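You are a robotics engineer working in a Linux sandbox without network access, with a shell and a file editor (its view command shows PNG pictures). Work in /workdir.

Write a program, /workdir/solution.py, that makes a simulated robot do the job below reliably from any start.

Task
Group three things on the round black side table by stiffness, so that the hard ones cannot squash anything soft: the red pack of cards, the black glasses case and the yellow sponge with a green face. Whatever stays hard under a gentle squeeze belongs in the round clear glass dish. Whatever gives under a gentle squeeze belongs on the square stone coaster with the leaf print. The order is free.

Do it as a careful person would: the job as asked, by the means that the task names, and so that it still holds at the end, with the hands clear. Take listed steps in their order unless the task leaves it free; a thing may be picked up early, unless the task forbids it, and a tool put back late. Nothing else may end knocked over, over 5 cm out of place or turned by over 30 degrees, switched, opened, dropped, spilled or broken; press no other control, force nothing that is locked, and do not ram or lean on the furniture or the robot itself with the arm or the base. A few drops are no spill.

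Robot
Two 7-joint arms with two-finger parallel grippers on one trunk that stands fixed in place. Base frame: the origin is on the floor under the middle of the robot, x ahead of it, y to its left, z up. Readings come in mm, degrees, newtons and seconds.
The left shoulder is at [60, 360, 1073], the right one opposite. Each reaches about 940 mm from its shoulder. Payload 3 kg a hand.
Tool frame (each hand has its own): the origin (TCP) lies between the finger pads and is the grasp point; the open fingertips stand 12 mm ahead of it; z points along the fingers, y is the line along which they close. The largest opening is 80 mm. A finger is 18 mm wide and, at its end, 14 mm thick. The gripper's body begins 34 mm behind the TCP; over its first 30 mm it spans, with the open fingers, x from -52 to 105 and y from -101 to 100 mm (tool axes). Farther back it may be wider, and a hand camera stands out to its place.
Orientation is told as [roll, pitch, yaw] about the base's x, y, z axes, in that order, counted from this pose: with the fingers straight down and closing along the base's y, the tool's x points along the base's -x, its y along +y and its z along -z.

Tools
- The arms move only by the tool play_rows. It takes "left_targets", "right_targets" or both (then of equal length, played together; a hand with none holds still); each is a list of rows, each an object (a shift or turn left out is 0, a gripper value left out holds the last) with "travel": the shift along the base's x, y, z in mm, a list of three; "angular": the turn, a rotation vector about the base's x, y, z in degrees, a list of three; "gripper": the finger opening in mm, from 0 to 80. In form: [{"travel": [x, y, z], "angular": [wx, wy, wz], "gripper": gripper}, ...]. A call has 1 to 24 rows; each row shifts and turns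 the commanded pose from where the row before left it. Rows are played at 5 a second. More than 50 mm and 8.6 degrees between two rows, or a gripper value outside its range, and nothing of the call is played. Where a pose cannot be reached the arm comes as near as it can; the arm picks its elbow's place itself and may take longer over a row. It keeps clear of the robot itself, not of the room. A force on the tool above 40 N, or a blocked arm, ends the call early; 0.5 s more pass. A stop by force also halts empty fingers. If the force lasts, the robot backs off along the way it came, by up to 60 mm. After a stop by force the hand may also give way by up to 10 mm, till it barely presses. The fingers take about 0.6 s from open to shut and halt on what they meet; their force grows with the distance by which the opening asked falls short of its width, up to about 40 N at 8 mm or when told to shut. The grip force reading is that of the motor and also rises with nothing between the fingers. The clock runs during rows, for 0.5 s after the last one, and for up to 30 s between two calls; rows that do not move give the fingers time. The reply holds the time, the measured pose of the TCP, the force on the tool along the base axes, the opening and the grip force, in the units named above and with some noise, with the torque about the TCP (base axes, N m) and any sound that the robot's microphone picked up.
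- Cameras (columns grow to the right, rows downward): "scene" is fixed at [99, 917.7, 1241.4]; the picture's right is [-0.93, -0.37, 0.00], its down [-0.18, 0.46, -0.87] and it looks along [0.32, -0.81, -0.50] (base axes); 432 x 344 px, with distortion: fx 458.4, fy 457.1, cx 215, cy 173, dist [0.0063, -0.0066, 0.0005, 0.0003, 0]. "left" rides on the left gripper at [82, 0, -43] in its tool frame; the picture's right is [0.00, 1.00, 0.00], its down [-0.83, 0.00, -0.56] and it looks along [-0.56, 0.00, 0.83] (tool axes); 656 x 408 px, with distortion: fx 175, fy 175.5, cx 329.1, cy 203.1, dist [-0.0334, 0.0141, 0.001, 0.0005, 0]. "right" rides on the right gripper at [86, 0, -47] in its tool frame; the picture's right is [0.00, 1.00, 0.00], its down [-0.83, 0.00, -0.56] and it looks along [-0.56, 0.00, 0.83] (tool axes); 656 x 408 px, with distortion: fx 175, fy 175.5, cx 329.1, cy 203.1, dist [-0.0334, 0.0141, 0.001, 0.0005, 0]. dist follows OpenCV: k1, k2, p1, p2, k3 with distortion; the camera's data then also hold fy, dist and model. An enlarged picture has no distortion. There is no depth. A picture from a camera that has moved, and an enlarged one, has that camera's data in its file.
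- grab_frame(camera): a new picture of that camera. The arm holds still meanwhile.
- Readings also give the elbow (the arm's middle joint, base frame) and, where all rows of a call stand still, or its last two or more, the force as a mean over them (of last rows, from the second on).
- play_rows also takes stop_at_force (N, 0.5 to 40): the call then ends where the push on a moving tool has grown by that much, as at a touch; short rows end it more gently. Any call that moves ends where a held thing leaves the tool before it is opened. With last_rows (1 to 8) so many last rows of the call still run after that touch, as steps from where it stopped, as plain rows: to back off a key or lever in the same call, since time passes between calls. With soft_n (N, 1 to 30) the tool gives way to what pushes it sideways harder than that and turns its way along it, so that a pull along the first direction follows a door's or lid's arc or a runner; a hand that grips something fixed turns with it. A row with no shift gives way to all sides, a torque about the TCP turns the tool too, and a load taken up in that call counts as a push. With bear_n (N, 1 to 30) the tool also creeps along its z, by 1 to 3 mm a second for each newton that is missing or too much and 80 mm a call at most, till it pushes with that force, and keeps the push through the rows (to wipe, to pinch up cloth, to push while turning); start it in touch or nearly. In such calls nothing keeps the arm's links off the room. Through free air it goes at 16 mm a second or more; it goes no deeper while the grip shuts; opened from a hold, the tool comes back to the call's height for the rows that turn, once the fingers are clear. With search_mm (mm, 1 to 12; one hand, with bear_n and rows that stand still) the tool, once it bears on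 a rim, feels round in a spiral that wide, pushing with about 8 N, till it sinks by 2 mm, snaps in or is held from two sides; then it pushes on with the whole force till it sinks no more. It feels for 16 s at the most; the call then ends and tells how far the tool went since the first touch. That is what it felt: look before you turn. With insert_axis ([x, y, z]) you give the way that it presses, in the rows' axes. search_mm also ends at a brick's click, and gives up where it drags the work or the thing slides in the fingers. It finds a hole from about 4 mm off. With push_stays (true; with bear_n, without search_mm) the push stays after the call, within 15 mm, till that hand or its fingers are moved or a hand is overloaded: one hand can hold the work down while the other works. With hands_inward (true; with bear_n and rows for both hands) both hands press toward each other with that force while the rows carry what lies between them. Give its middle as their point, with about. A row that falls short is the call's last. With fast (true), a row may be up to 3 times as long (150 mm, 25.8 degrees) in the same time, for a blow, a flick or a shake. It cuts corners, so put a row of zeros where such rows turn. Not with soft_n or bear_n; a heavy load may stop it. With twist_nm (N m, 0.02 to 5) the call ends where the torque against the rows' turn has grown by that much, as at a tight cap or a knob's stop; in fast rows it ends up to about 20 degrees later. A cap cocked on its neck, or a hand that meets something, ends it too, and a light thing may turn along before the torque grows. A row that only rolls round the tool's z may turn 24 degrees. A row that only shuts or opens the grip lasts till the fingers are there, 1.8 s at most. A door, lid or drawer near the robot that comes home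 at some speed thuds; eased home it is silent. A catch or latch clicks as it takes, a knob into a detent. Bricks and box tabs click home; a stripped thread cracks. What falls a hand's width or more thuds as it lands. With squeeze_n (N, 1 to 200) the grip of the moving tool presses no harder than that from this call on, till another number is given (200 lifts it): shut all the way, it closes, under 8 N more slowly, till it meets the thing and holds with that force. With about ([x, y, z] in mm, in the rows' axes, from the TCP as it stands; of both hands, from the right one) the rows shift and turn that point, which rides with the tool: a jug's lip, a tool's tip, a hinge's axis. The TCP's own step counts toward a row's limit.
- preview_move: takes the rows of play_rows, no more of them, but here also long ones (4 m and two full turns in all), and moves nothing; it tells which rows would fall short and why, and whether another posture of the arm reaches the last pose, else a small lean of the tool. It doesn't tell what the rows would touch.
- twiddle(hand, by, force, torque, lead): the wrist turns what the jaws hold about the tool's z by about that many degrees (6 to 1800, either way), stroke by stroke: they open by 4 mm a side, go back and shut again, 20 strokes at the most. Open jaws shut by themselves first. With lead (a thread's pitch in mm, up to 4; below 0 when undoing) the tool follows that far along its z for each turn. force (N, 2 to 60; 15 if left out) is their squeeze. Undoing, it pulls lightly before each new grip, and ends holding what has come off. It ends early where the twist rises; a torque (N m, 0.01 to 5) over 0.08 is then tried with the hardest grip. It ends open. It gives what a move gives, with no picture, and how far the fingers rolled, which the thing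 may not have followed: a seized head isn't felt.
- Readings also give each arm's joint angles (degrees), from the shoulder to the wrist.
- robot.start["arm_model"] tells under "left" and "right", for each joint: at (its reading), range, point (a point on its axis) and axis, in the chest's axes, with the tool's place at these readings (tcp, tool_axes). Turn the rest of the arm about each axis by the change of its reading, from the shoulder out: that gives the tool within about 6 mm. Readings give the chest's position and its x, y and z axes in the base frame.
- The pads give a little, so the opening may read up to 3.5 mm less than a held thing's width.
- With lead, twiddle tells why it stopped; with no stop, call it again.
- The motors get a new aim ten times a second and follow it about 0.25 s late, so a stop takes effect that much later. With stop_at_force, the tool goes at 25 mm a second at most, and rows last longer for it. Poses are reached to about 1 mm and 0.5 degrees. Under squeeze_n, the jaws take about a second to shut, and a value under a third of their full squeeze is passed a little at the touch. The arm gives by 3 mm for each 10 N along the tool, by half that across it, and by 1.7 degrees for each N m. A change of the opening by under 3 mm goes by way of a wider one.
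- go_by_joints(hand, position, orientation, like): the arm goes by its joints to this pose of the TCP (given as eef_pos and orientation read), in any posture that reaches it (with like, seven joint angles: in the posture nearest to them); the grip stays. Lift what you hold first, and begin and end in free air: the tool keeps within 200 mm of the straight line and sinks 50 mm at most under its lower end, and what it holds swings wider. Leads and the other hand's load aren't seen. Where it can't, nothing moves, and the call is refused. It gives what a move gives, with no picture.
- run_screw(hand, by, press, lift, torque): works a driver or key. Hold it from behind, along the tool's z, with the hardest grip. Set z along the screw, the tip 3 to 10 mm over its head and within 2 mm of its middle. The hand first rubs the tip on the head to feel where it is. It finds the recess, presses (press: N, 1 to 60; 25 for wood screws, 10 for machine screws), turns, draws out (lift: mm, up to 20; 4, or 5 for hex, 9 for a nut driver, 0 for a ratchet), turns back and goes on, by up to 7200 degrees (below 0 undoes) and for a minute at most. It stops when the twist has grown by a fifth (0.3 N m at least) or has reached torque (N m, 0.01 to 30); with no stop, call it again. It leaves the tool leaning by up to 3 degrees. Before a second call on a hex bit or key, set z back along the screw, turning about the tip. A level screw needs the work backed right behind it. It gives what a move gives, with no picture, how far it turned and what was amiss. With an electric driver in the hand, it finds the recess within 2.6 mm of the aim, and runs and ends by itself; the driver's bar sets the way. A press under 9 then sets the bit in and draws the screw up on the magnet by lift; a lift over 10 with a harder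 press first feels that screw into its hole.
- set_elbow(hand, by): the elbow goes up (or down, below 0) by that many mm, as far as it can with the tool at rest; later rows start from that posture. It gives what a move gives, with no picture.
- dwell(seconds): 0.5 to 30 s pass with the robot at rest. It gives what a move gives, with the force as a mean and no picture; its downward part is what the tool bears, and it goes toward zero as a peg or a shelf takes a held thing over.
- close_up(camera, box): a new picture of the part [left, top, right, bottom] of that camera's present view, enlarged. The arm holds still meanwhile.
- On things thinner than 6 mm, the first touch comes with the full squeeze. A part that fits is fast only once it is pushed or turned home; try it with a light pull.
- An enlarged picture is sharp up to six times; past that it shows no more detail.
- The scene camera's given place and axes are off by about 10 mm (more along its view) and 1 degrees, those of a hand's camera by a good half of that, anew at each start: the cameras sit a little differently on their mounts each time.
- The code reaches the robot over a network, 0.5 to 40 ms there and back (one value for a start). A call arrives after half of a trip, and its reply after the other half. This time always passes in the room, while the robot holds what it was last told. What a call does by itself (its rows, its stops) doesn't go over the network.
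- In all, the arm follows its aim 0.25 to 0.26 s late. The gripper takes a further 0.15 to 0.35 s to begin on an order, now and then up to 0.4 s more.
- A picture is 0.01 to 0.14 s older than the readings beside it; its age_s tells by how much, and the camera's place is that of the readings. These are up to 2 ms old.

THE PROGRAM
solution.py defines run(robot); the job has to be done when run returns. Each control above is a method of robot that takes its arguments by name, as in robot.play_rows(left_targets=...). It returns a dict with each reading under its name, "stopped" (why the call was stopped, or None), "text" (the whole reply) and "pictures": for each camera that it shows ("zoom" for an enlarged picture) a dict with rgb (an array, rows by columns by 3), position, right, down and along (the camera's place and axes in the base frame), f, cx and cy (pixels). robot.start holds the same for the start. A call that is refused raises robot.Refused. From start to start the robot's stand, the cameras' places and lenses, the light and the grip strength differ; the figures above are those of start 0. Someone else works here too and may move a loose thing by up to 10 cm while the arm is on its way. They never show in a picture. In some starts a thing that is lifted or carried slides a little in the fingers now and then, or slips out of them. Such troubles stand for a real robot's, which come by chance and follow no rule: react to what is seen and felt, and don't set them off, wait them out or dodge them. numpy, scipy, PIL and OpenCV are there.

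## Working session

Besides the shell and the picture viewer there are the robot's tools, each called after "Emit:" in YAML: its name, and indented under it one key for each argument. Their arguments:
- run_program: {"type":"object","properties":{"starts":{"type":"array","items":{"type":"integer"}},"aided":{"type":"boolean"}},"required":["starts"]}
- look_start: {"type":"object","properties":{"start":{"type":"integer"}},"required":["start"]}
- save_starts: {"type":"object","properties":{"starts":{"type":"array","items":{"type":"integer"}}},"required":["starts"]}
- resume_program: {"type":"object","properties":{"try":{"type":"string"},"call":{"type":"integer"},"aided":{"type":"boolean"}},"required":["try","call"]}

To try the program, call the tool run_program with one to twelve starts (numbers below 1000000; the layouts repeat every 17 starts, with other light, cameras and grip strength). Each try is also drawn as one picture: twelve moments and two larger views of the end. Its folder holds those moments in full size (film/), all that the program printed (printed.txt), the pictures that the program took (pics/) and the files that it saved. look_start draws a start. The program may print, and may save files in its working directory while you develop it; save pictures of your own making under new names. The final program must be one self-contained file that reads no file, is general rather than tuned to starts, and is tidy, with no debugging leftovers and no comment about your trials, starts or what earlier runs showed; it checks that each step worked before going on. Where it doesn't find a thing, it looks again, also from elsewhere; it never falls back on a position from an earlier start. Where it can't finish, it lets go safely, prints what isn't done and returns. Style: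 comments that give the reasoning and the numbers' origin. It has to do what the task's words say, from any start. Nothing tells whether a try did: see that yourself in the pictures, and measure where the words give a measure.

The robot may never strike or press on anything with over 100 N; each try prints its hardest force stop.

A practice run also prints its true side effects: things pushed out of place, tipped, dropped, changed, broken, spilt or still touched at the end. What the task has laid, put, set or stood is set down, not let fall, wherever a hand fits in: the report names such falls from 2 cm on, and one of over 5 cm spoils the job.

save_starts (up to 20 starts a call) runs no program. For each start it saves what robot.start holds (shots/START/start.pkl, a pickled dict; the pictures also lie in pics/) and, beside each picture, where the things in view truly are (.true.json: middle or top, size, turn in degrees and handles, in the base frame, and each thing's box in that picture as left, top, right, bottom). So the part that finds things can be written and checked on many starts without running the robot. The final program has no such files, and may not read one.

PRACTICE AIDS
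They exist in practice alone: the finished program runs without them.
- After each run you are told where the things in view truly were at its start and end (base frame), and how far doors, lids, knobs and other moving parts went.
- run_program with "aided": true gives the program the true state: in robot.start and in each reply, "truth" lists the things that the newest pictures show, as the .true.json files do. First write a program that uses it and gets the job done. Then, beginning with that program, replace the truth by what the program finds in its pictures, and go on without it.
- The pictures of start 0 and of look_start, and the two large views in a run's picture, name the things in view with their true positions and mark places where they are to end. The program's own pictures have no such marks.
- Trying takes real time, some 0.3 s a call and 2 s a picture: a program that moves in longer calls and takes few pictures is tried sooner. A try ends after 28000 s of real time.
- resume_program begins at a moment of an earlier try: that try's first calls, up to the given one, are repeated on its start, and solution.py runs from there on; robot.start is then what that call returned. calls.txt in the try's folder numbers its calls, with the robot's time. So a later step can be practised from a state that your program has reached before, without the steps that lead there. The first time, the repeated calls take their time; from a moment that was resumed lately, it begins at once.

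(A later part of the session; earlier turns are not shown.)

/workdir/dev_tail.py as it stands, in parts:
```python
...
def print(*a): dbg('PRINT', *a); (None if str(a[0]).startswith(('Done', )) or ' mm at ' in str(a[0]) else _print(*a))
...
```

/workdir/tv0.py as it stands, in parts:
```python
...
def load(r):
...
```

```bash
cd /workdir && cat p3_job.py
```

```text
# ------------------------------------------------------------------ the arms

class Setback(Exception):
    """A step didn't work, and the table needs a new look."""


class Arm:
    """One arm with its gripper and camera."""

    def __init__(self, robot, side):
        self.robot, self.side = robot, side
        self.sign = 1 if side == "left" else -1
        self.shoulder = np.array(robot.start["chest position"]) + [60, self.sign * 360, 0]
        self.read(robot.start)
        self.aim = self.pose  # the commanded pose, from which the next rows count
        self.parked = False
        self.mount = np.zeros(6)
        view = View(robot.start["pictures"][side], side)
        self.lens, self.frame = view.lens, view.rgb.shape[1::-1]
        self.camera = Pose((view.position - self.pose.position) @ self.pose.axes,
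                           self.pose.axes.T @ view.axes)

    def read(self, reply):
        orientation = Rotation.from_euler("xyz", reply[f"{self.side}_orientation"], degrees=True)
        self.pose = Pose(np.array(reply[f"{self.side}_eef_pos"], float),
                         orientation.as_matrix() @ DOWN)
        self.gap = reply[f"{self.side}_finger_gap"]

    def easiest_yaw(self, position):
        """The yaw at which the last joint is in the middle of its range of -209 to 119."""
        return bearing(position - self.shoulder) - self.sign * 45

    def yaw(self, position, axes):
        """The tool's yaw, counted the way round that the last joint allows."""
        yaw = bearing(-swing(axes[:, 2], -UP) @ axes[:, 0])
        easiest = self.easiest_yaw(position)
        return easiest + (yaw - easiest + 180) % 360 - 180

    def strain(self, positions, axes):
        """A cost for poses near the end of the reach or of the wrist's turn; infinite beyond.
        The wrist lies 207 mm behind the TCP and 88 mm to the side, and gets 700 mm from
        the shoulder. The last joint keeps 12 degrees off its stops."""
        to_shoulder = self.shoulder - (positions - 207 * axes[:, 2])
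        along = to_shoulder @ axes[:, 2]
        reach = np.hypot(along, np.sqrt((to_shoulder ** 2).sum(1) - along ** 2) - 88)
        twist = abs(self.yaw(positions[0], axes) - self.easiest_yaw(positions[0]))
        return np.where((reach > 700) | (twist > 152), np.inf,
                        0.005 * reach + 0.05 * np.maximum(0, reach - 660) + 0.005 * twist)

    def play(self, rows, **options):
        reply = self.robot.play_rows(**{f"{self.side}_targets": rows}, **options)
        self.read(reply)
        if reply["stopped"]:
            self.aim = self.pose
        return reply["stopped"]

    def go(self, goal, step=40, **options):
        """Go straight to the goal by so many mm a row; gives why it stopped, if it did."""
        self.parked = False
        ends = (self.aim, goal)
        yaws = [self.yaw(pose.position, pose.axes) for pose in ends]
        leans = [turn_between(np.eye(3), swing(-UP, pose.axes[:, 2])) for pose in ends]
        shift = goal.position - self.aim.position
        angle = abs(yaws[1] - yaws[0]) + np.linalg.norm(leans[1] - leans[0])
        count = int(max(np.linalg.norm(shift) / step, angle / 8)) + 1  # 8.6 degrees is the limit
        path = [turn(lean) @ turn(yaw * UP) for lean, yaw
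                in zip(np.linspace(*leans, count + 1), np.linspace(*yaws, count + 1))]
        rows = [{"travel": (shift / count).tolist(), "angular": turn_between(a, b).tolist()}
                for a, b in zip(path, path[1:])]
        for first in range(0, count, 23):
            stopped = self.play(rows[first:first + 23] + [{}], **options)  # and a row to settle
            if stopped:
                return stopped
        # Each move ends up to 1 mm off its aim by chance, so the reading is half believed.
        self.aim = Pose((goal.position + self.pose.position) / 2,
                        turn(turn_between(goal.axes, self.pose.axes) / 2) @ goal.axes)
        return None

    def grip(self, opening, seconds, **options):
        """Open or shut the fingers, give them that much time, and give the gap."""
        rows = [{"gripper": opening}] + [{}] * round(5 * seconds)
        if self.play(rows, **options):  # a thing that slides away from the first pad ends a call
            self.play(rows, **options)
        return self.gap

    def look(self, middle, radius):
        """An enlarged picture of the level circle round the middle."""
        ring = middle + radius * heading(np.arange(0, 360, 20))
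        seen = ((ring - self.pose.position) @ self.pose.axes - self.camera.position
                ) @ self.camera.axes @ self.lens.T
        pixels = np.clip(seen[:, :2] / np.maximum(seen[:, 2:], 1), 0, self.frame)
        box = [int(edge) for edge in (*pixels.min(0), *pixels.max(0))]
        reply = self.robot.close_up(camera=self.side, box=box)
        return View(reply["pictures"]["zoom"], self.side, self.mount)

    def look_around(self):
        """The camera's whole picture."""
        reply = self.robot.grab_frame(camera=self.side)
        return View(reply["pictures"][self.side], self.side, self.mount)

    def look_from(self, viewpoint, middle, radius):
        """Take the camera to the viewpoint over the middle, and look."""
        azimuth, slant, yaw, distance = viewpoint
        lean = turn(slant * heading(azimuth + 90))
        # Pitched by 18 degrees, the camera sees the whole table clear of its own fingers.
        axes = lean @ turn(yaw * UP) @ turn([0, 18, 0]) @ DOWN
        goal = Pose(middle + distance * lean[:, 2] - axes @ self.camera.position, axes)
        if distance < 300:  # so near, a rough guess of the table's height may be too rough
            self.go(goal.moved((300 - distance) * lean[:, 2]))
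            self.go(goal, stop_at_force=2 * TOUCH)
        else:
            self.go(goal)
        return self.look(middle, radius)

    def park(self, table_height):
        """Wait before the shoulder, well above the table and out of the other arm's way."""
        if not self.parked:
            self.go(Pose(np.array([430, self.shoulder[1], table_height + 315]), DOWN))
            self.parked = True


# ------------------------------------------------------------------- the job

# Viewpoints, as the camera's azimuth from the table, its slant from upright, the tool's yaw
# and the distance. Views from opposite sides tell heights. One place seen with the wrist
# turned half round, and a near view, tell how the camera sits on its mount.
SURVEY = {"left": ((90, 20, -100, 340), (180, 25, -10, 340), (90, 20, 80, 340)),
          "right": ((-90, 20, -80, 340), (180, 25, 10, 340), (-90, 20, 100, 340))}
NEAR_VIEW = {"left": (-90, 15, 80, 200), "right": (90, 15, 100, 200)}
CHECK = ((120, 18, 40, 300), (190, 24, 40, 300), (-80, 18, 40, 300))

GENTLE_SQUEEZES = (2, 5, 8, 11, 14)  # about what two fingertips use to try a fruit
FIRM_GRIP = 25
TOUCH = 2  # more than the force reading's noise, and about what slides the dish
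HEADROOM = 18  # under a carried thing: it may slide a little, and shouldn't have far to fall
MOST_TRIES = 10  # for each thing
TIDYING_TRIES = 4  # after so many, a thing that is in its place is left as it lies


class Job:
    def __init__(self, robot):
        self.robot = robot
        self.arms = [Arm(robot, "left"), Arm(robot, "right")]
        self.scene = None
        self.places = {}  # where each thing belongs, once it has been squeezed
        self.set_in_place = set()  # a thing that has merely fallen into its place isn't done
        self.tries = dict.fromkeys(THINGS, 0)
        self.failed_grasps = []

    def use(self, arm, table_height):
        for other in self.arms:
            if other is not arm:
                other.park(table_height)
        self.arm = arm

    # Looking

    def find_table(self):
        """Views that show the cards and the sponge: those of the start, else more."""
        views = [View(picture, camera) for camera, picture in self.robot.start["pictures"].items()]
        for arm, ahead in itertools.product(self.arms, (400, 600)):
            if rough_places(views):
                break
            # From shoulder height, turned so that the camera looks outward and inward in turn.
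            axes = turn(arm.sign * (500 - ahead) * 0.6 * UP) @ turn([0, 20, 0]) @ DOWN
            arm.go(Pose(np.array([ahead, arm.sign * 200, arm.shoulder[2] - 80]), axes))
            views.append(arm.look_around())
        if not rough_places(views):
            raise Setback("the things are not in sight")
        return views

    def survey(self):
        """Look at the table from all round, calibrate the cameras on it, and find everything."""
        first_views, far, near = self.find_table(), [], []

        def estimate():
            """The rough middle of the table top, and the cards' place on it. The views of one
            arm lie too close together to tell the height without those of the start."""
            cards, sponge = rough_places(first_views + far) or rough_places(first_views)
            return (cards + sponge) / 2 - 15 * UP, cards - 15 * UP

        middle, cards = estimate()
        for arm in self.arms:
            arm.grip(WIDEST, 0)
            self.use(arm, middle[2])
            far += [arm.look_from(viewpoint, middle, TABLE_RADIUS + 10)
                    for viewpoint in SURVEY[arm.side]]
            # The print on the cards gives the calibration its best spots.
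            middle, cards = estimate()
            near.append(arm.look_from(NEAR_VIEW[arm.side], (middle + cards) / 2, 140))
        mounts = calibrate(far + near)
        for arm in self.arms:
            arm.mount = mounts[arm.side]
        self.scene = Scene(far, estimate()[0])
        if self.scene.missing:
            self.look_over()

    def look_over(self):
        """Find everything anew, with more and wider views if these don't show it all."""
        arm, scene = self.arm, self.scene
        views = [arm.look_from(viewpoint, scene.middle, TABLE_RADIUS) for viewpoint in CHECK]
        scene.update(views)
        if scene.missing:
            scene.update([arm.look_from(viewpoint, scene.middle, TABLE_RADIUS + 60)
                          for viewpoint in SURVEY[arm.side]] + views)

    # Choosing

    def is_done(self, name):
        return (name in self.set_in_place and name not in self.scene.missing
                and self.scene.lies_in(name, self.places[name]))

    def others_to_come(self, name):
        """Whether another thing may still have to go into the dish."""
        return any(self.places.get(other, DISH) == DISH and not self.is_done(other)
                   and other not in self.scene.missing for other in THINGS if other != name)

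    def needs_moving(self, name):
        scene = self.scene
        if name in scene.missing or self.tries[name] >= MOST_TRIES:
            return False
        if not self.is_done(name):
            return True
        if self.tries[name] >= TIDYING_TRIES or scene.is_covered(name):
            return False
        place = self.places[name]
        crowding = place == DISH and self.others_to_come(name) and not scene.leaves_room(name)
        if not crowding and scene.lies_well(name, place):
            return False
        return self.has_sound_grasp(name)  # else tidiness isn't worth the risk of a drop

    def has_sound_grasp(self, name):
        """Whether there is one by the plan, and two grasps haven't failed where the thing lies."""
        grasp = plan_grasp(self.scene, name, self.arms, self.failed_grasps)
        failures = sum(level_distance(pose.position, self.scene.bodies[name].centre) < 35
                       for pose in self.failed_grasps)
        return grasp is not None and grasp.sound and failures < 2

    def next_thing(self):
        """What lies on top and is easy to get at goes first, then what takes up a place or is
        known to be soft. Of the rest the thinnest is next: the fingers can set a thick thing
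        beside a thin one, but not the reverse."""
        scene = self.scene

        def rank(name):
            easy = self.has_sound_grasp(name) or plan_slide(scene, name, self.arms)
            urgent = (scene.lies_in(name, DISH) or scene.lies_in(name, COASTER)
                      or self.places.get(name) == COASTER)
            return (scene.is_covered(name), not easy, self.tries[name] > MOST_TRIES / 2,
                    not urgent, SIZE[name][2])

        return min(filter(self.needs_moving, THINGS), default=None, key=rank)

    # Handling

    def above_all(self):
        """The height of the TCP at which the fingertips, 12 mm ahead, pass over everything."""
        return self.scene.relief().heights.max() + 12 + HEADROOM

    def slide_clear(self, name):
        """If the thing lies too close to another for a sound grasp, slide it to a free spot.
        Tells whether that was tried."""
        scene = self.scene
        plan = None if self.has_sound_grasp(name) else plan_slide(scene, name, self.arms)
        if plan is None:
            return False
        print(f"The {name} lies too tight to grip: sliding it clear.")
        arm, touch, shift = plan
        self.use(arm, scene.middle[2])
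        arm.go(touch.at_height(self.above_all() + 70))
        arm.grip(SLIDING_GAP, 0.6)
        arm.go(touch.at_height(self.above_all()))
        # The rubber pads hold better than the table does, so a light press is enough.
        if arm.go(touch.moved(-10 * UP), step=4, stop_at_force=TOUCH):
            arm.go(arm.aim.moved(shift), step=4, bear_n=2 * TOUCH)
            arm.aim = arm.pose
        arm.go(arm.aim.at_height(self.above_all() + 30), step=10)
        arm.grip(WIDEST, 0.6)
        return True

    def approach(self, name):
        """Bring the open fingers round the thing, with a last look from just above it."""
        scene, arms, hover = self.scene, self.arms, None
        for _ in range(4):
            grasp = plan_grasp(scene, name, arms, self.failed_grasps)
            if grasp is None:
                raise Setback("no arm can get at it")
            arm, pose, arms = grasp.arm, grasp.pose, [grasp.arm]
            back = max(45, (self.above_all() - pose.position[2]) / -pose.axes[2, 2])
            last, hover = hover, pose.moved(-back * pose.axes[:, 2])
            self.use(arm, scene.middle[2])
            if last is None:
                arm.go(hover.at_height(self.above_all() + 70))
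            if arm.go(hover) or arm.pose.differs_from(hover) > 6:
                raise self.failed(grasp, "the arm didn't get there")
            if last is not None and hover.differs_from(last) < 10:
                break
            thing = scene.bodies[name]
            others = [body for body in scene.bodies.values()
                      if body.name in THINGS and body.centre[2] > thing.centre[2]]
            seen = fit(thing, [arm.look(thing.centre, 105)], SLIDING, others)
            if seen.support < LEAST_SUPPORT[name] or level_distance(seen.centre, thing.centre) > 15:
                raise Setback("it isn't where it was seen")
            scene.bodies[name] = seen
        if arm.go(pose, stop_at_force=2 * TOUCH):
            if np.linalg.norm(arm.pose.position - pose.position) > 4:
                raise self.failed(grasp, "the fingers met something on the way down")
            arm.go(arm.aim.moved(-2 * pose.axes[:, 2]))  # so that they don't drag as they shut
        return grasp

    def failed(self, grasp, why):
        """Remember not to try that grasp again, and give the setback."""
        self.failed_grasps.append(grasp.pose)
        return Setback(why)

    def squeeze(self, name, grasp):
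        """Grip the thing, and feel whether it gives. Returns its width in the lightest grip."""
        arm, width = self.arm, grasp.width
        gaps = [arm.grip(0, 1, squeeze_n=GENTLE_SQUEEZES[0])]
        # The case is up to 12 mm narrower if the pads slide past its bow.
        if not width - 16 < gaps[0] < width + 5:
            raise self.failed(grasp, f"the fingers closed to {gaps[0]:.0f} mm, not {width:.0f}")
        # One step proves nothing: a hard thing may settle between the pads, and the first touch
        # may dent a soft one ahead of the next step. So squeeze on till two steps in a row and
        # the width agree. The pads alone give under 1 mm a step, and 3.5 mm at the most.
        for force in GENTLE_SQUEEZES[1:]:
            gaps.append(arm.grip(0, 1, squeeze_n=force))
            signs = [*(np.diff(gaps[-3:]) < -1.5), gaps[-1] < min(width, SIZE[name][1]) - 7]
            if len(signs) == 3 and len(set(signs)) == 1:
                break
        else:
            if any(signs[:2]) and name not in self.places:
                raise self.failed(grasp, "the squeeze was unclear")
        if name not in self.places:
            self.places[name] = COASTER if all(signs) else DISH
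            print(f"The {name} {'gives' if all(signs) else 'stays hard'}: {gaps[0]:.0f} mm at "
                  f"{GENTLE_SQUEEZES[0]} N, {gaps[-1]:.0f} mm at {force} N.")
        if self.places[name] == DISH:
            arm.grip(0, 0.6, squeeze_n=FIRM_GRIP)
        return gaps[0]

    def carry_to(self, goal, **options):
        """Move with a thing in the fingers, which shut as soon as it leaves them."""
        gap = self.arm.gap
        stopped = self.arm.go(goal, **options)
        if self.arm.gap < 0.6 * gap or "left the tool" in (stopped or ""):
            raise Setback("it slipped out of the fingers")
        return stopped

    def check_place(self, place, hold):
        """Look past the held thing: is the place still where it was?"""
        arm, scene = self.arm, self.scene
        last = scene.bodies[place]
        hiders = [arm.pose.carrying(hold)] + [
            scene.bodies[name] for name in THINGS if name != hold.name and name in scene.bodies]
        seen = scene.search(place, [arm.look_around()], SLIDING, hiders)
        return seen.support >= LEAST_SUPPORT[place] and level_distance(seen.centre, last.centre) < 8

    def try_hold(self, name, grasp):
        """Take the thing's weight before lifting it high: a hard thing that is
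        held too near its top creeps out of the fingers, and the gap shrinks."""
        arm, gap = self.arm, self.arm.gap
        stopped = arm.go(arm.aim.moved(12 * UP), step=6)
        if stopped or arm.gap < (gap - 3 if self.places[name] == DISH else 0.6 * gap):
            raise self.failed(grasp, "the grip didn't hold")

    def transport(self, name, grasp, opening):
        """Carry the gripped thing over its place; gives the pose at which it should rest."""
        arm, scene, place = self.arm, self.scene, self.places[name]
        origin, thing = arm.aim, scene.bodies[name]
        # The shutting pads have turned the thing square to them.
        axes = origin.axes.T @ thing.axes
        across = axes[:, abs(axes[1]).argmax()]
        hold = replace(thing, centre=(thing.centre - origin.position) @ origin.axes,
                       axes=swing(across * np.sign(across[1]), np.array([0, 1.0, 0])) @ axes)
        leave_room = place == DISH and self.others_to_come(name) and not any(
            self.is_done(other) and self.places[other] == DISH for other in THINGS if other != name)
        release = plan_release(scene, hold, place, arm, opening, leave_room)
        if release is None:
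            raise Setback(f"this arm doesn't reach the {place}")
        height = scene.relief(name).heights.max() + HEADROOM + max(
            pose.position[2] - pose.carrying(hold).bottom() for pose in (origin, release))
        self.try_hold(name, grasp)
        self.set_in_place.discard(name)
        if self.carry_to(origin.at_height(height), step=20):
            raise Setback("it didn't lift freely")
        stopped = self.carry_to(release.at_height(height), step=20)
        # A place that can't be seen past the thing gets a look with empty hands. If that keeps
        # happening, the last sight of it stands, and the touch will tell.
        if stopped or not (self.check_place(place, hold) or self.tries[name] > 2):
            self.carry_to(origin.at_height(height), step=20)
            raise Setback(f"the way is blocked, or the {place} has moved")
        scene.bodies[name] = release.carrying(hold)
        return release

    def set_down(self, release):
        """Lower the thing till it rests."""
        lowest = release.at_height(self.scene.middle[2])
        self.carry_to(lowest, step=4, stop_at_force=TOUCH)
        if self.arm.pose.position[2] > release.position[2] + 12:
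            # It hangs lower or askew in the fingers, or has caught on an edge: ease it home.
            self.carry_to(release, step=4, stop_at_force=3 * TOUCH)

    def withdraw(self, opening, seconds):
        """Open the fingers, and draw them back slowly enough not to take anything along.
        They are wide open before they are high enough for a thing to fall far."""
        arm = self.arm
        arm.grip(opening, seconds)
        back = -arm.aim.axes[:, 2]
        arm.go(arm.aim.moved(12 * back), step=10)
        arm.grip(WIDEST, 0.4)
        arm.go(arm.aim.moved(38 * back), step=10)
        arm.go(arm.aim.at_height(max(arm.aim.position[2], self.scene.middle[2] + 130)))

    def let_go(self):
        """After a setback: leave whatever is still in the fingers on what lies below, and rise."""
        arm = self.arm
        arm.play([{}] * 8)  # time for fingers that have lost their thing to shut
        holding = 2 < arm.gap < WIDEST - 3
        if holding:
            arm.go(arm.aim.at_height(self.scene.middle[2]), step=4, stop_at_force=TOUCH)
        self.withdraw(WIDEST, 2 if holding else 0)

    def move(self, name):
        grasp = self.approach(name)
        gap = self.squeeze(name, grasp)
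        # A soft thing needs the fingers wide open, and time to swell back, or it rides up on
        # them. Beside a hard one they open only a little, to keep off the dish's wall.
        soft = self.places[name] == COASTER
        opening = WIDEST if soft else min(WIDEST, gap + 8)
        self.set_down(self.transport(name, grasp, opening))
        self.withdraw(opening, 2 if soft else 0.4)
        self.set_in_place.add(name)

    def work(self):
        self.survey()
        while not {DISH, COASTER} - self.scene.bodies.keys():
            name = self.next_thing()
            if name is None:
                return
            self.tries[name] += 1
            try:
                if not self.slide_clear(name):
                    self.move(name)
            except (Setback, self.robot.Refused) as setback:
                print(f"The {name} needs another try: {setback}.")
                self.let_go()
            self.look_over()
        raise Setback("the dish or the coaster is not in sight")

    def report(self):
        for name in THINGS:
            if self.scene is None or name in self.scene.missing:
                print(f"NOT DONE: the {name} was not found.")
            elif not self.is_done(name):
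                print(f"NOT DONE: the {name} has not been set down in its place.")
            else:
                print(f"Done: the {name} rests in its place, the {self.places[name]}.")


def run(robot):
    job = Job(robot)
    try:
        job.work()
    except Exception as trouble:  # whatever it is, nothing may be left in the fingers
        print(f"Stopping: {trouble}.")
        if job.scene is not None:
            job.let_go()
    if job.scene is not None:
        for arm in job.arms:
            arm.park(job.scene.middle[2])
    job.report()
```

```bash
cd /workdir; for f in build.sh dev_tail.py inject.py sh.sh tw0.py tw4.py tw6.py tw8.py tv0.py ed.py; do echo "=== $f"; cat $f; done; ls runs | tail -30
```

```text
=== build.sh
#!/bin/sh
# ./build.sh [dev [inject.py]] -> solution.py
cat p1_vision.py p2_scene.py p3_job.py > core.py
cp core.py solution.py
if [ "$1" = dev ]; then
  if [ -n "$2" ]; then sed "/^#INJECT/r $2" dev_tail.py >> solution.py; else cat dev_tail.py >> solution.py; fi
fi
python -m py_compile solution.py
=== dev_tail.py


# ======================= DEV ONLY =======================
import pickle as _pk, time as _time, traceback as _tb
_dbg = open('dbg.txt', 'w', buffering=1)
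_print = print
def dbg(*a): _print(*a, file=_dbg)
def print(*a): dbg('PRINT', *a); (None if str(a[0]).startswith(('Done', )) or ' mm at ' in str(a[0]) else _print(*a))
np.set_printoptions(linewidth=200, suppress=True, precision=1)
_LOG, _T, _J, _TAG = [], {}, [], ['']
class _Proxy:
    def __init__(s, r): s.r = r; s.start = r.start; s.Refused = r.Refused; s.note(r.start); s.fill()
    def fill(s):
        for c in ('left', 'right', 'scene'):
            if c not in s.start['pictures']: s.start['pictures'][c] = s.r.grab_frame(camera=c)['pictures'][c]
    def note(s, o):
        for t in o.get('truth', []):
            if t['name'] in (CARDS, CASE, SPONGE, DISH, COASTER): _T[t['name']] = t
    def __getattr__(s, n):
        def f(**k):
            o = getattr(s.r, n)(**k); s.note(o)
            _LOG.append((n, _TAG[0], k, o))
            if n == 'play_rows':
                h = 'left' if 'left_targets' in k else 'right'
                dbg(' ', len(_LOG), _TAG[0], h[0], np.array(o[h + '_eef_pos']), np.array(o[h + '_orientation']).round(), 'gap', o[h + '_finger_gap'], 'F', o[h + '_contact_force'], 't', o['t'], k.get('squeeze_n', ''), (o['stopped'] or '')[:90])
            return o
        return f
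def _show(b):
    t = _T.get(b.name); s = f"    {b.name} {b.centre} yaw {bearing(b.axes[:,0]):.0f} tilt {b.tilt():.0f} sup {b.support:.2f}"
    if t: s += f"  ERR {b.centre - t['centre'] - (22 * UP if b.name == DISH else 0)} true yaw {t.get('yaw')} tilt {t.get('tilt')}"
    return s
def _wrap(cls, n, after=None, tag=False):
    f = getattr(cls, n)
    def g(s, *a, **k):
        if tag: _TAG[0] = n + (' ' + a[0] if a and isinstance(a[0], str) else '')
        t0 = _time.process_time(); r = f(s, *a, **k)
        if after: after(s, a, r, _time.process_time() - t0)
        return r
    setattr(cls, n, g)
def _upd(s, a, r, dt):
    dbg('UPDATE', len(a[0]), 'views; middle', s.middle, 'missing', s.missing, 'cpu', round(dt, 1))
    for b in s.bodies.values(): dbg(_show(b))
_wrap(Scene, 'update', _upd)
for _n in ('survey', 'look_over', 'squeeze', 'transport', 'set_down', 'withdraw', 'let_go', 'slide_clear'): _wrap(Job, _n, tag=True)
_wrap(Job, 'approach', lambda s, a, r, dt: dbg('GRASP', r.pose.position, r.sound, _show(s.scene.bodies[a[0]])), True)
_wrap(Job, 'check_place', lambda s, a, r, dt: dbg('PLACE', r, _show(s.scene.bodies[a[0]])), True)
_wrap(Job, 'set_down', lambda s, a, r, dt: dbg('TOUCH early', (s.arm.pose.position[2] - a[0].position[2]).round(1), 'planned', a[0].position))
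#INJECT
_run = run
def run(robot):
    try: _run(_Proxy(robot))
    except Exception: dbg(_tb.format_exc()); raise
    finally: _pk.dump((robot.start, _LOG), open('log.pkl', 'wb'))
=== inject.py
_rng = [None]
def _r(job):
    if _rng[0] is None: _rng[0] = np.random.default_rng(int(job.robot.start['pictures']['left']['rgb'].sum()))
    return _rng[0]
_ct, _n = Job.carry_to, [0]
def _carry(s, goal, **o):
    r = _r(s); a = s.arm
    if o.get('step') == 20 and level_distance(goal.position, a.aim.position) > 30 and _n[0] < 3 and r.random() < DROP and a.gap > 55:
        _n[0] += 1; f = r.uniform(0.1, .9)
        a.go(Pose(a.aim.position + f * (goal.position - a.aim.position), turn(f * turn_between(a.aim.axes, goal.axes)) @ a.aim.axes), step=20)
        dbg('INJECT drop at', round(f, 2)); a.grip(80, 1.5); a.go(a.aim.moved(30 * UP)); a.grip(0, .4, squeeze_n=25); raise Setback('test drop')
    return _ct(s, goal, **o)
Job.carry_to = _carry
_mv, _m = Job.move, [0]
def _move(s, name):
    r = _r(s)
    if _m[0] < 2 and r.random() < SHIFT:
        _m[0] += 1; n = r.choice([name, name, COASTER if name == SPONGE else DISH]); b = s.scene.bodies[n]; d = r.uniform(10, 100) * heading(r.uniform(0, 360))
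        s.scene.bodies[n] = replace(b, centre=b.centre + d, axes=turn(r.uniform(-20, 20) * UP) @ b.axes); dbg('INJECT shift', n, d)
    return _mv(s, name)
Job.move = _move
DROP, SHIFT = 0.6, 0.15
=== sh.sh
#!/bin/sh
# sh.sh RUN [from-pattern]: condensed log
awk -v p="${2:-UPDATE}" '$0~p{f=1} f' runs/$1/dbg.txt | grep -v -e " look_over " -e " survey " -e "coaster \[" -e " withdraw " -e UPDATE -e " let_go " -e "${3:-zzz}" | sed 's/stopped in row \([0-9]*\) ([a-z]* hand): /STOP /; s/glasses case/case/; s/pack of cards/cards/; s/  */ /g; s/ t [0-9.]*//' | cut -c1-135
=== tw0.py
from tv0 import *
def load2(r):
    st,log=pickle.load(open(r+'/log.pkl','rb')); f=r+'/cal3.pkl'
    S=[View(o['pictures']['zoom'],k['camera']) for n,t,k,o in log if t=='survey' and n=='close_up']
    if not os.path.exists(f): pickle.dump(calibrate(S),open(f,'wb'))
    m=pickle.load(open(f,'rb')); T={t['name']:t for t in st.get('truth',[])}; out=[]; last=st
    for i,(n,t,k,o) in enumerate(log):
        for x in o.get('truth',[]): T[x['name']]=x
        if 'left_eef_pos' in o: last=o
        if n in('close_up','grab_frame'):
            h=k['camera']; pose=Pose(np.array(last[h+'_eef_pos']),Rotation.from_euler('xyz',last[h+'_orientation'],degrees=True).as_matrix()@DOWN)
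            out.append((t,View(list(o['pictures'].values())[0],h,m[h]),dict(T),pose,i+1))
    return out
=== tw4.py
from tw0 import *
import core
def groups_of(r):
    o=load2(r); S=[x for x in o if x[0]=='survey']; far=[S[i][1] for i in(0,1,2,4,5,6)] if len(S)>=8 else None
    groups=[(far,S[0][2])]; L=[x for x in o if x[0]=='look_over']; g=[]
    for x in L:
        if g and x[4]-g[-1][4]>4: groups.append(([y[1] for y in g[:3]],g[0][2])); g=[]
        g.append(x)
    groups.append(([y[1] for y in g[:3]],g[0][2])); return groups
if __name__=='__main__':
  G=[groups_of(r)[:2] for r in sorted(glob.glob('runs/00[79]_*')) if not r.endswith('27')]
  for size,rd in [((95,64,30),(8,8,2)),((95,64,34),(8,8,2)),((97,66,30),(8,8,2)),((97,66,34),(8,8,2)),((96,66,34),(8,8,5)),((97,67,36),(8,8,6)),((97,67,36),(6,6,6)),((96,66,36),(4,4,4)),((95,65,34),(4,4,4)),((97,66,37),(8,8,3))]:
    core.SIZE[SPONGE]=size; core.ROUNDING[SPONGE]=rd; sk=core.rounded_box(SPONGE); core.CORNERS[SPONGE]=sk[ConvexHull(sk).vertices]
    R=np.array([[ (lambda b:(b.centre[2]-T[SPONGE]['centre'][2],b.tilt(),b.support*100))(fit(true(T,SPONGE),V,FREE[SPONGE])) for V,T in g] for g in G])
    print(size,rd,R.mean(0).ravel(),R.std(0).ravel())
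=== tw6.py
from tw4 import *
import types
r=sys.argv[1]; st,log=pickle.load(open(r+'/log.pkl','rb')); rb=types.SimpleNamespace(start=st); arms=[Arm(rb,'left'),Arm(rb,'right')]
G=groups_of(r); sc=Scene(G[0][0],np.array(G[0][1][DISH]['centre'])+[30,-60,-22.])
for V,T in G[:int(sys.argv[2])]:
    sc.update(V)
    for n in sys.argv[3:] or THINGS:
        t0=time.time(); g=plan_grasp(sc,n,arms,[]); b=sc.bodies[n]; p=plan_slide(sc,n,arms)
        print(n,b.centre,'%.0f'%b.tilt(),g and (g.arm.side,((g.pose.position-b.centre)@b.axes).round().tolist(),bool(g.sound)),'push',p and (p[0].side,p[1].position.round().tolist(),p[2].round().tolist()),'%.1fs'%(time.time()-t0))
=== tw8.py
from tw0 import *
# tw8.py RUN call... : the views, with the truth's centres
o=load2(sys.argv[1]); ims=[]
for c in map(int,sys.argv[2:]):
    t,v,T,p,n=min(o,key=lambda x:abs(x[4]-c)); im=draw(v,[]); im=cv2.resize(im,None,fx=440/im.shape[1],fy=440/im.shape[1],interpolation=cv2.INTER_AREA); cv2.putText(im,f'{n} {t[:9]}',(3,14),0,.5,(0,255,255)); ims.append(im)
mont(ims,3)
=== tv0.py
import pickle,glob,time,sys,os
from core import *
np.set_printoptions(linewidth=200,suppress=True,precision=1)
def load(r):
    st,log=pickle.load(open(r+'/log.pkl','rb'))
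    f=r+'/cal3.pkl'
    S=[View(o['pictures']['zoom'],k['camera']) for n,t,k,o in log if t=='survey']
    if not os.path.exists(f):
        m,P=calibrate(S),None; pickle.dump((m,P,[(v.position,v.axes) for v in S]),open(f,'wb'))
    m,P,pa=pickle.load(open(f,'rb'))
    for v,(p,a) in zip(S,pa): v.position,v.axes=p,a
    T={}; out=[]
    for t in st['truth']: T[t['name']]=t
    for n,t,k,o in log:
        for x in o.get('truth',[]): T[x['name']]=x
        if t and t!='survey' and o.get('pictures') and k['camera']!='scene':
            out.append((t,View(list(o['pictures'].values())[0],k['camera'],m[k['camera']]),dict(T)))
    return st,S,P,out
def true(T,n):
    t=T[n]; c=np.array(t['centre'],float)
    if n==SPONGE:
        k=np.array(t['corners']); a=k[1]-k[0]; b=k[2]-k[1]; a=a if np.linalg.norm(a[:2])>np.linalg.norm(b[:2]) else b; y=bearing(a)
    else: y=t['yaw']+(90 if t['size'][1]>t['size'][0]+5 else 0)
    if n==DISH: c[2]=579
    return Body(n,c,turn(y*UP))
def err(b,T):
    t=true(T,b.name); m=90 if b.name==COASTER else 180
    dy=0 if b.name==DISH else (bearing(b.axes[:,0])-bearing(t.axes[:,0])+m/2)%m-m/2
    return np.r_[b.centre-t.centre,dy,b.tilt()-(T[b.name].get('tilt') or 0),b.support*100]
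def draw(v,bs,g=.6):
    im=(255*(v.rgb[:,:,::-1]/255.)**g).astype(np.uint8).copy()
    for b in bs:
        for u in v.project(outline(b,v)[0]): cv2.circle(im,tuple(int(round(a)) for a in u),0,(0,255,255) if b.name!=CASE else (0,0,255),-1)
    return im
def mont(ims,n,f='v/a.png'):
    h=max(i.shape[0] for i in ims); w=max(i.shape[1] for i in ims)
    ims=[np.pad(i,((0,h-i.shape[0]),(0,w-i.shape[1]),(0,0))) for i in ims]
    while len(ims)%n: ims.append(ims[0]*0)
    cv2.imwrite(f,np.vstack([np.hstack(ims[i:i+n]) for i in range(0,len(ims),n)]))
=== ed.py
def edit(f,pairs):
    s=open(f).read()
    for a,b in pairs:
        if isinstance(a,tuple):
            i=s.index(a[0]); j=s.index(a[1],i); s=s[:i]+b+s[j:]
        else:
            assert s.count(a)==1,(s.count(a),a); s=s.replace(a,b)
    open(f,'w').write(s)
010_start34
010_start35
010_start36
010_start37
010_start38
011_start29
012_start29
013_start23
014_start25
015_start29
016_start29
016_start40
016_start41
016_start42
016_start43
016_start44
016_start45
016_start46
016_start47
016_start48
017_start40
017_start45
017_start49
017_start50
017_start51
017_start52
017_start53
017_start54
017_start55
017_start56
```

```bash
cd /workdir && export OMP_NUM_THREADS=1 && for r in 40 53 56 55 51 49; do echo "== $r"; grep -n -e "glasses case \[" -e INJECT -e PRINT runs/017_start$r/dbg.txt | sed 's/glasses case/case/; s/  */ /g' | cut -c1-150 | head -22; done
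```

```text
== 40
18: case [647.3 30.1 556.2] yaw 74 tilt 0 sup 0.87 ERR [ 0.3 -1.9 1.2] true yaw -105.0 tilt 1
21:INJECT shift stone coaster [27.3 82.3 0. ]
31:PRINT The sponge gives: 61 mm at 2 N, 49 mm at 8 N.
37:PRINT The sponge needs another try: the way is blocked, or the stone coaster has moved.
52: case [647.9 30.8 556.2] yaw 74 tilt 0 sup 0.86 ERR [ 0.9 -1.2 1.2] true yaw -105.0 tilt 1
83: case [648.2 30.7 556.2] yaw 74 tilt 0 sup 0.88 ERR [ 1.2 -1.3 1.2] true yaw -105.0 tilt 1
95:PRINT The pack of cards stays hard: 66 mm at 2 N, 66 mm at 8 N.
114: case [646.6 29.2 556.2] yaw 74 tilt 0 sup 0.78 ERR [-0.4 -2.8 1.2] true yaw -105.0 tilt 1
117:INJECT shift case [-13.4 -11.6 0. ]
121:PRINT The case needs another try: it isn't where it was seen.
134: case [648.1 30.8 556.2] yaw 74 tilt 0 sup 0.85 ERR [ 1.1 -1.2 1.2] true yaw -105.0 tilt 1
141:GRASP [642.7 34.2 557.2] True case [648.7 32.4 556.2] yaw 74 tilt 0 sup 0.96 ERR [1.7 0.4 1.2] true yaw -105.0 tilt 1
145:PRINT The case stays hard: 73 mm at 2 N, 72 mm at 8 N.
150:INJECT drop at 0.81
154:PRINT The case needs another try: test drop.
168: case [445.5 166.3 575.3] yaw -140 tilt 3 sup 0.54 ERR [-22.5 56.3 4.3] true yaw -141.0 tilt 48
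176:PRINT The case needs another try: the fingers met something on the way down.
190: case [446.6 167.2 575.3] yaw -140 tilt 3 sup 0.51 ERR [-21.4 58.2 4.3] true yaw -141.0 tilt 48
196:PRINT The case needs another try: it isn't where it was seen.
210: case [446.7 167.3 575.3] yaw -140 tilt 3 sup 0.50 ERR [-21.3 58.3 4.3] true yaw -141.0 tilt 48
220:PRINT The case needs another try: the fingers met something on the way down.
234: case [447.5 167.7 567.5] yaw 37 tilt 1 sup 0.55 ERR [-20.5 58.7 -2.5] true yaw -142.0 tilt 50
== 53
18: case [717.7 31.6 554.9] yaw 75 tilt 0 sup 0.89 ERR [-0.3 -0.4 -0.1] true yaw -105.0 tilt 1
30:PRINT The sponge gives: 62 mm at 2 N, 51 mm at 8 N.
49: case [717.7 31.9 554.9] yaw 75 tilt 0 sup 0.86 ERR [-0.3 -0.1 -0.1] true yaw -105.0 tilt 1
61:PRINT The pack of cards stays hard: 66 mm at 2 N, 66 mm at 8 N.
80: case [718.7 31.3 554.9] yaw 75 tilt 0 sup 0.90 ERR [ 0.7 -0.7 -0.1] true yaw -105.0 tilt 1
89:GRASP [710.9 34. 555.4] True case [717. 32.3 554.9] yaw 75 tilt 0 sup 1.00 ERR [-0. 0.3 -0.1] true yaw -105.0 tilt 1
93:PRINT The case stays hard: 63 mm at 2 N, 63 mm at 8 N.
98:INJECT drop at 0.68
102:PRINT The case needs another try: test drop.
116: case [503.9 163.1 569.1] yaw -140 tilt 6 sup 0.55 ERR [-30.1 50.1 -1.9] true yaw -141.0 tilt 43
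122:PRINT The case needs another try: it isn't where it was seen.
136: case [502.6 161.7 569.1] yaw -140 tilt 6 sup 0.52 ERR [-31.4 48.7 -1.9] true yaw -141.0 tilt 43
139:INJECT shift case [-24.7 31.1 0. ]
142:PRINT The case needs another try: it isn't where it was seen.
155: case [503.7 162. 569.9] yaw -140 tilt 6 sup 0.56 ERR [-30.3 49. -1.1] true yaw -141.0 tilt 43
161:PRINT The case needs another try: it isn't where it was seen.
175: case [503.9 162.4 569.9] yaw -140 tilt 6 sup 0.52 ERR [-30.1 49.4 -1.1] true yaw -141.0 tilt 43
181:PRINT The case needs another try: it isn't where it was seen.
195: case [503.9 162.3 569.9] yaw -140 tilt 6 sup 0.52 ERR [-30.1 49.3 -1.1] true yaw -141.0 tilt 43
198:INJECT shift case [-8.7 47.8 0. ]
202:PRINT The case needs another try: the arm didn't get there.
216: case [503.8 162. 570. ] yaw 39 tilt 6 sup 0.58 ERR [-30.2 49. -1. ] true yaw -141.0 tilt 43
== 56
18: case [718.4 31.2 555.7] yaw 75 tilt 0 sup 0.90 ERR [ 0.4 -0.8 0.7] true yaw -105.0 tilt 1
31:PRINT The sponge gives: 56 mm at 2 N, 41 mm at 11 N.
50: case [718.8 32.1 555.7] yaw 74 tilt 0 sup 0.85 ERR [0.8 0.1 0.7] true yaw -105.0 tilt 1
62:PRINT The pack of cards stays hard: 66 mm at 2 N, 66 mm at 8 N.
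81: case [718. 30.8 555.7] yaw 74 tilt 0 sup 0.89 ERR [ 0. -1.2 0.7] true yaw -105.0 tilt 1
89:GRASP [715.2 43.1 556.1] True case [718.7 31.8 555.7] yaw 75 tilt 0 sup 0.91 ERR [ 0.7 -0.2 0.7] true yaw -105.0 tilt 1
93:PRINT The case stays hard: 72 mm at 2 N, 71 mm at 8 N.
98:INJECT drop at 0.15
102:PRINT The case needs another try: test drop.
115: case [688.6 43. 555.7] yaw 71 tilt 0 sup 0.90 ERR [ 1.6 -0. 0.7] true yaw -108.0 tilt 1
118:PRINT The case lies too tight to grip: sliding it clear.
132: case [706.3 33.2 555.7] yaw 71 tilt 0 sup 0.90 ERR [1.3 0.2 0.7] true yaw -108.0 tilt 0
139:GRASP [703.6 44.7 558.7] True case [705.6 33.5 555.7] yaw 71 tilt 0 sup 0.96 ERR [0.6 0.5 0.7] true yaw -108.0 tilt 0
147:INJECT drop at 0.69
151:PRINT The case needs another try: test drop.
165: case [494.5 153.8 571.7] yaw -139 tilt 1 sup 0.51 ERR [-39.5 41.8 1.7] true yaw -136.0 tilt 40
171:PRINT The case needs another try: it isn't where it was seen.
185: case [494.6 154.1 571.7] yaw -139 tilt 1 sup 0.52 ERR [-39.4 42.1 1.7] true yaw -136.0 tilt 40
188:INJECT shift case [12.6 -5.2 0. ]
192:PRINT The case needs another try: it isn't where it was seen.
206: case [494.9 154.3 572. ] yaw -139 tilt 2 sup 0.53 ERR [-39.1 42.3 2. ] true yaw -136.0 tilt 40
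212:PRINT The case needs another try: it isn't where it was seen.
== 55
18: case [681.6 66.3 557.2] yaw 74 tilt 0 sup 0.87 ERR [-0.4 -0.7 2.2] true yaw -105.0 tilt 1
30:PRINT The sponge gives: 61 mm at 2 N, 50 mm at 8 N.
49: case [681.6 65.5 557.2] yaw 75 tilt 0 sup 0.84 ERR [-0.4 -1.5 2.2] true yaw -105.0 tilt 1
61:PRINT The pack of cards stays hard: 66 mm at 2 N, 66 mm at 8 N.
80: case [683.1 66.7 553.9] yaw 75 tilt 1 sup 0.87 ERR [ 1.1 -0.3 -1.1] true yaw -105.0 tilt 1
88:GRASP [676. 66.7 554.9] True case [682. 65. 553.9] yaw 74 tilt 1 sup 1.00 ERR [ 0. -2. -1.1] true yaw -105.0 tilt 1
92:PRINT The case stays hard: 72 mm at 2 N, 71 mm at 8 N.
97:INJECT drop at 0.42
101:PRINT The case needs another try: test drop.
114: case [661.2 70.4 553. ] yaw 58 tilt 5 sup 0.67 ERR [ 13.2 -1.6 -13. ] true yaw -122.0 tilt 83
120:PRINT The case needs another try: it isn't where it was seen.
134: case [660.9 69.8 553. ] yaw 58 tilt 5 sup 0.64 ERR [ 12.9 -2.2 -13. ] true yaw -122.0 tilt 83
139:PRINT The case needs another try: it isn't where it was seen.
153: case [661.3 70. 553. ] yaw 58 tilt 5 sup 0.65 ERR [ 13.3 -2. -13. ] true yaw -122.0 tilt 83
159:PRINT The case needs another try: it isn't where it was seen.
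173: case [661. 69.6 553. ] yaw 58 tilt 5 sup 0.66 ERR [ 13. -2.4 -13. ] true yaw -122.0 tilt 83
178:PRINT The case needs another try: it isn't where it was seen.
192: case [660. 69.3 553.9] yaw 59 tilt 7 sup 0.69 ERR [ 12. -2.7 -12.1] true yaw -122.0 tilt 83
197:PRINT The case needs another try: it isn't where it was seen.
211: case [660.5 69.7 553.9] yaw 59 tilt 7 sup 0.70 ERR [ 12.5 -2.3 -12.1] true yaw -122.0 tilt 83
216:PRINT The case needs another try: it isn't where it was seen.
230: case [660.4 69.3 553.9] yaw 59 tilt 7 sup 0.70 ERR [ 12.4 -2.7 -12.1] true yaw -122.0 tilt 83
== 51
18: case [648.4 30.5 555.3] yaw 74 tilt 0 sup 0.88 ERR [ 1.4 -1.5 0.3] true yaw -105.0 tilt 1
30:PRINT The sponge gives: 62 mm at 2 N, 49 mm at 8 N.
49: case [648.1 31.3 555.3] yaw 74 tilt 0 sup 0.87 ERR [ 1.1 -0.7 0.3] true yaw -105.0 tilt 1
52:INJECT shift pack of cards [-2.3 78.8 0. ]
56:PRINT The pack of cards needs another try: it isn't where it was seen.
69: case [647.7 30.1 555.3] yaw 74 tilt 0 sup 0.88 ERR [ 0.7 -1.9 0.3] true yaw -105.0 tilt 1
80:PRINT The pack of cards stays hard: 66 mm at 2 N, 66 mm at 8 N.
99: case [648.4 30.1 555.3] yaw 74 tilt 0 sup 0.88 ERR [ 1.4 -1.9 0.3] true yaw -105.0 tilt 1
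102:INJECT shift glass dish [-40.5 38.7 0. ]
108:GRASP [640.6 35.1 556.3] True case [646.6 33.4 555.3] yaw 74 tilt 0 sup 0.99 ERR [-0.4 1.4 0.3] true yaw -105.0 tilt 1
112:PRINT The case stays hard: 72 mm at 2 N, 71 mm at 8 N.
132: case [397.9 136.4 597.8] yaw -101 tilt 24 sup 0.89 ERR [1.9 0.4 0.8] true yaw -101.0 tilt 7
139:GRASP [391.4 138.8 599.3] True case [397.5 137.7 597.8] yaw -101 tilt 24 sup 0.99 ERR [1.5 1.7 0.8] true yaw -101.0 tilt 7
147:INJECT drop at 0.62
151:PRINT The case needs another try: test drop.
165: case [453.5 110.6 562.3] yaw 50 tilt 13 sup 0.59 ERR [ -2.5 5.6 -10.7] true yaw -126.0 tilt 90
176:GRASP [461.1 127.2 577.8] False case [456.3 109. 562.3] yaw 61 tilt 13 sup 0.75 ERR [ 0.3 4. -10.7] true yaw -126.0 tilt 90
178:PRINT The case needs another try: the fingers closed to 39 mm, not 72.
193: case [456.3 109. 562.3] yaw 61 tilt 13 sup 0.75 ERR [-3.7 6. -9.7] true yaw -128.0 tilt 113
202: case [456.3 109. 562.3] yaw 61 tilt 13 sup 0.75 ERR [-3.7 6. -9.7] true yaw -128.0 tilt 113
206:PRINT Done: the sponge rests in its place, the stone coaster.
207:PRINT Done: the pack of cards rests in its place, the glass dish.
== 49
18: case [716.5 31.8 556.7] yaw 75 tilt 0 sup 0.92 ERR [-1.5 -0.2 1.7] true yaw -105.0 tilt 1
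30:PRINT The sponge gives: 62 mm at 2 N, 50 mm at 8 N.
49: case [716.2 31.9 556.7] yaw 75 tilt 0 sup 0.93 ERR [-1.8 -0.1 1.7] true yaw -105.0 tilt 1
61:PRINT The pack of cards stays hard: 66 mm at 2 N, 66 mm at 8 N.
66:INJECT drop at 0.7
70:PRINT The pack of cards needs another try: test drop.
83: case [716.9 32.7 556.7] yaw 74 tilt 0 sup 0.93 ERR [-1.1 0.7 1.7] true yaw -105.0 tilt 1
112: case [716.9 32.7 556.7] yaw 74 tilt 0 sup 0.94 ERR [-1.1 0.7 1.7] true yaw -105.0 tilt 1
115:INJECT shift case [-16. 42.7 0. ]
119:PRINT The case needs another try: it isn't where it was seen.
132: case [716.1 32.2 556.7] yaw 75 tilt 0 sup 0.91 ERR [-1.9 0.2 1.7] true yaw -105.0 tilt 1
139:GRASP [710.5 31.4 557.1] True case [716.6 29.8 556.7] yaw 75 tilt 0 sup 0.94 ERR [-1.4 -2.2 1.7] true yaw -105.0 tilt 1
143:PRINT The case stays hard: 64 mm at 2 N, 63 mm at 8 N.
148:INJECT drop at 0.87
152:PRINT The case needs another try: test drop.
166: case [526.7 117.1 588.8] yaw 41 tilt 2 sup 0.68 ERR [ 6.7 -5.9 12.8] true yaw -140.0 tilt 69
174:GRASP [524. 122.2 589.5] True case [528.2 117.5 588.8] yaw 41 tilt 2 sup 0.63 ERR [ 8.2 -5.5 12.8] true yaw -140.0 tilt 69
176:PRINT The case needs another try: the fingers closed to 39 mm, not 72.
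191: case [527.4 118.5 569.8] yaw -133 tilt 12 sup 0.65 ERR [-2.6 9.5 -3.2] true yaw -134.0 tilt 106
200:GRASP [531.5 108.6 571.9] True case [527.2 112.7 569.8] yaw -132 tilt 12 sup 0.64 ERR [-3.8 3.7 -3.2] true yaw -133.0 tilt 108
202:PRINT The case needs another try: the fingers closed to 52 mm, not 72.
217: case [526.7 113.1 573.8] yaw -132 tilt 0 sup 0.59 ERR [-5.3 5.1 0.8] true yaw -133.0 tilt 108
```

```bash
cd /workdir && python - <<'E'
import pickle
st,log=pickle.load(open('runs/017_start53/log.pkl','rb'))
for n,t,k,o in log[::-1]:
    if o.get('truth'):
        for x in o['truth']:
            if x['name'] in('glasses case','pack of cards'): print(x)
        break
E
```

```text
{'name': 'pack of cards', 'centre': [564.0, 70.0, 556.0], 'size': [66.0, 92.0, 19.0], 'yaw': -49.0, 'tilt': 10, 'foot_top_z': [541.0, 571.0]}
{'name': 'glasses case', 'centre': [534.0, 112.0, 571.0], 'size': [159.0, 64.0, 40.0], 'yaw': -141.0, 'tilt': 43, 'foot_top_z': [531.0, 610.0]}
```

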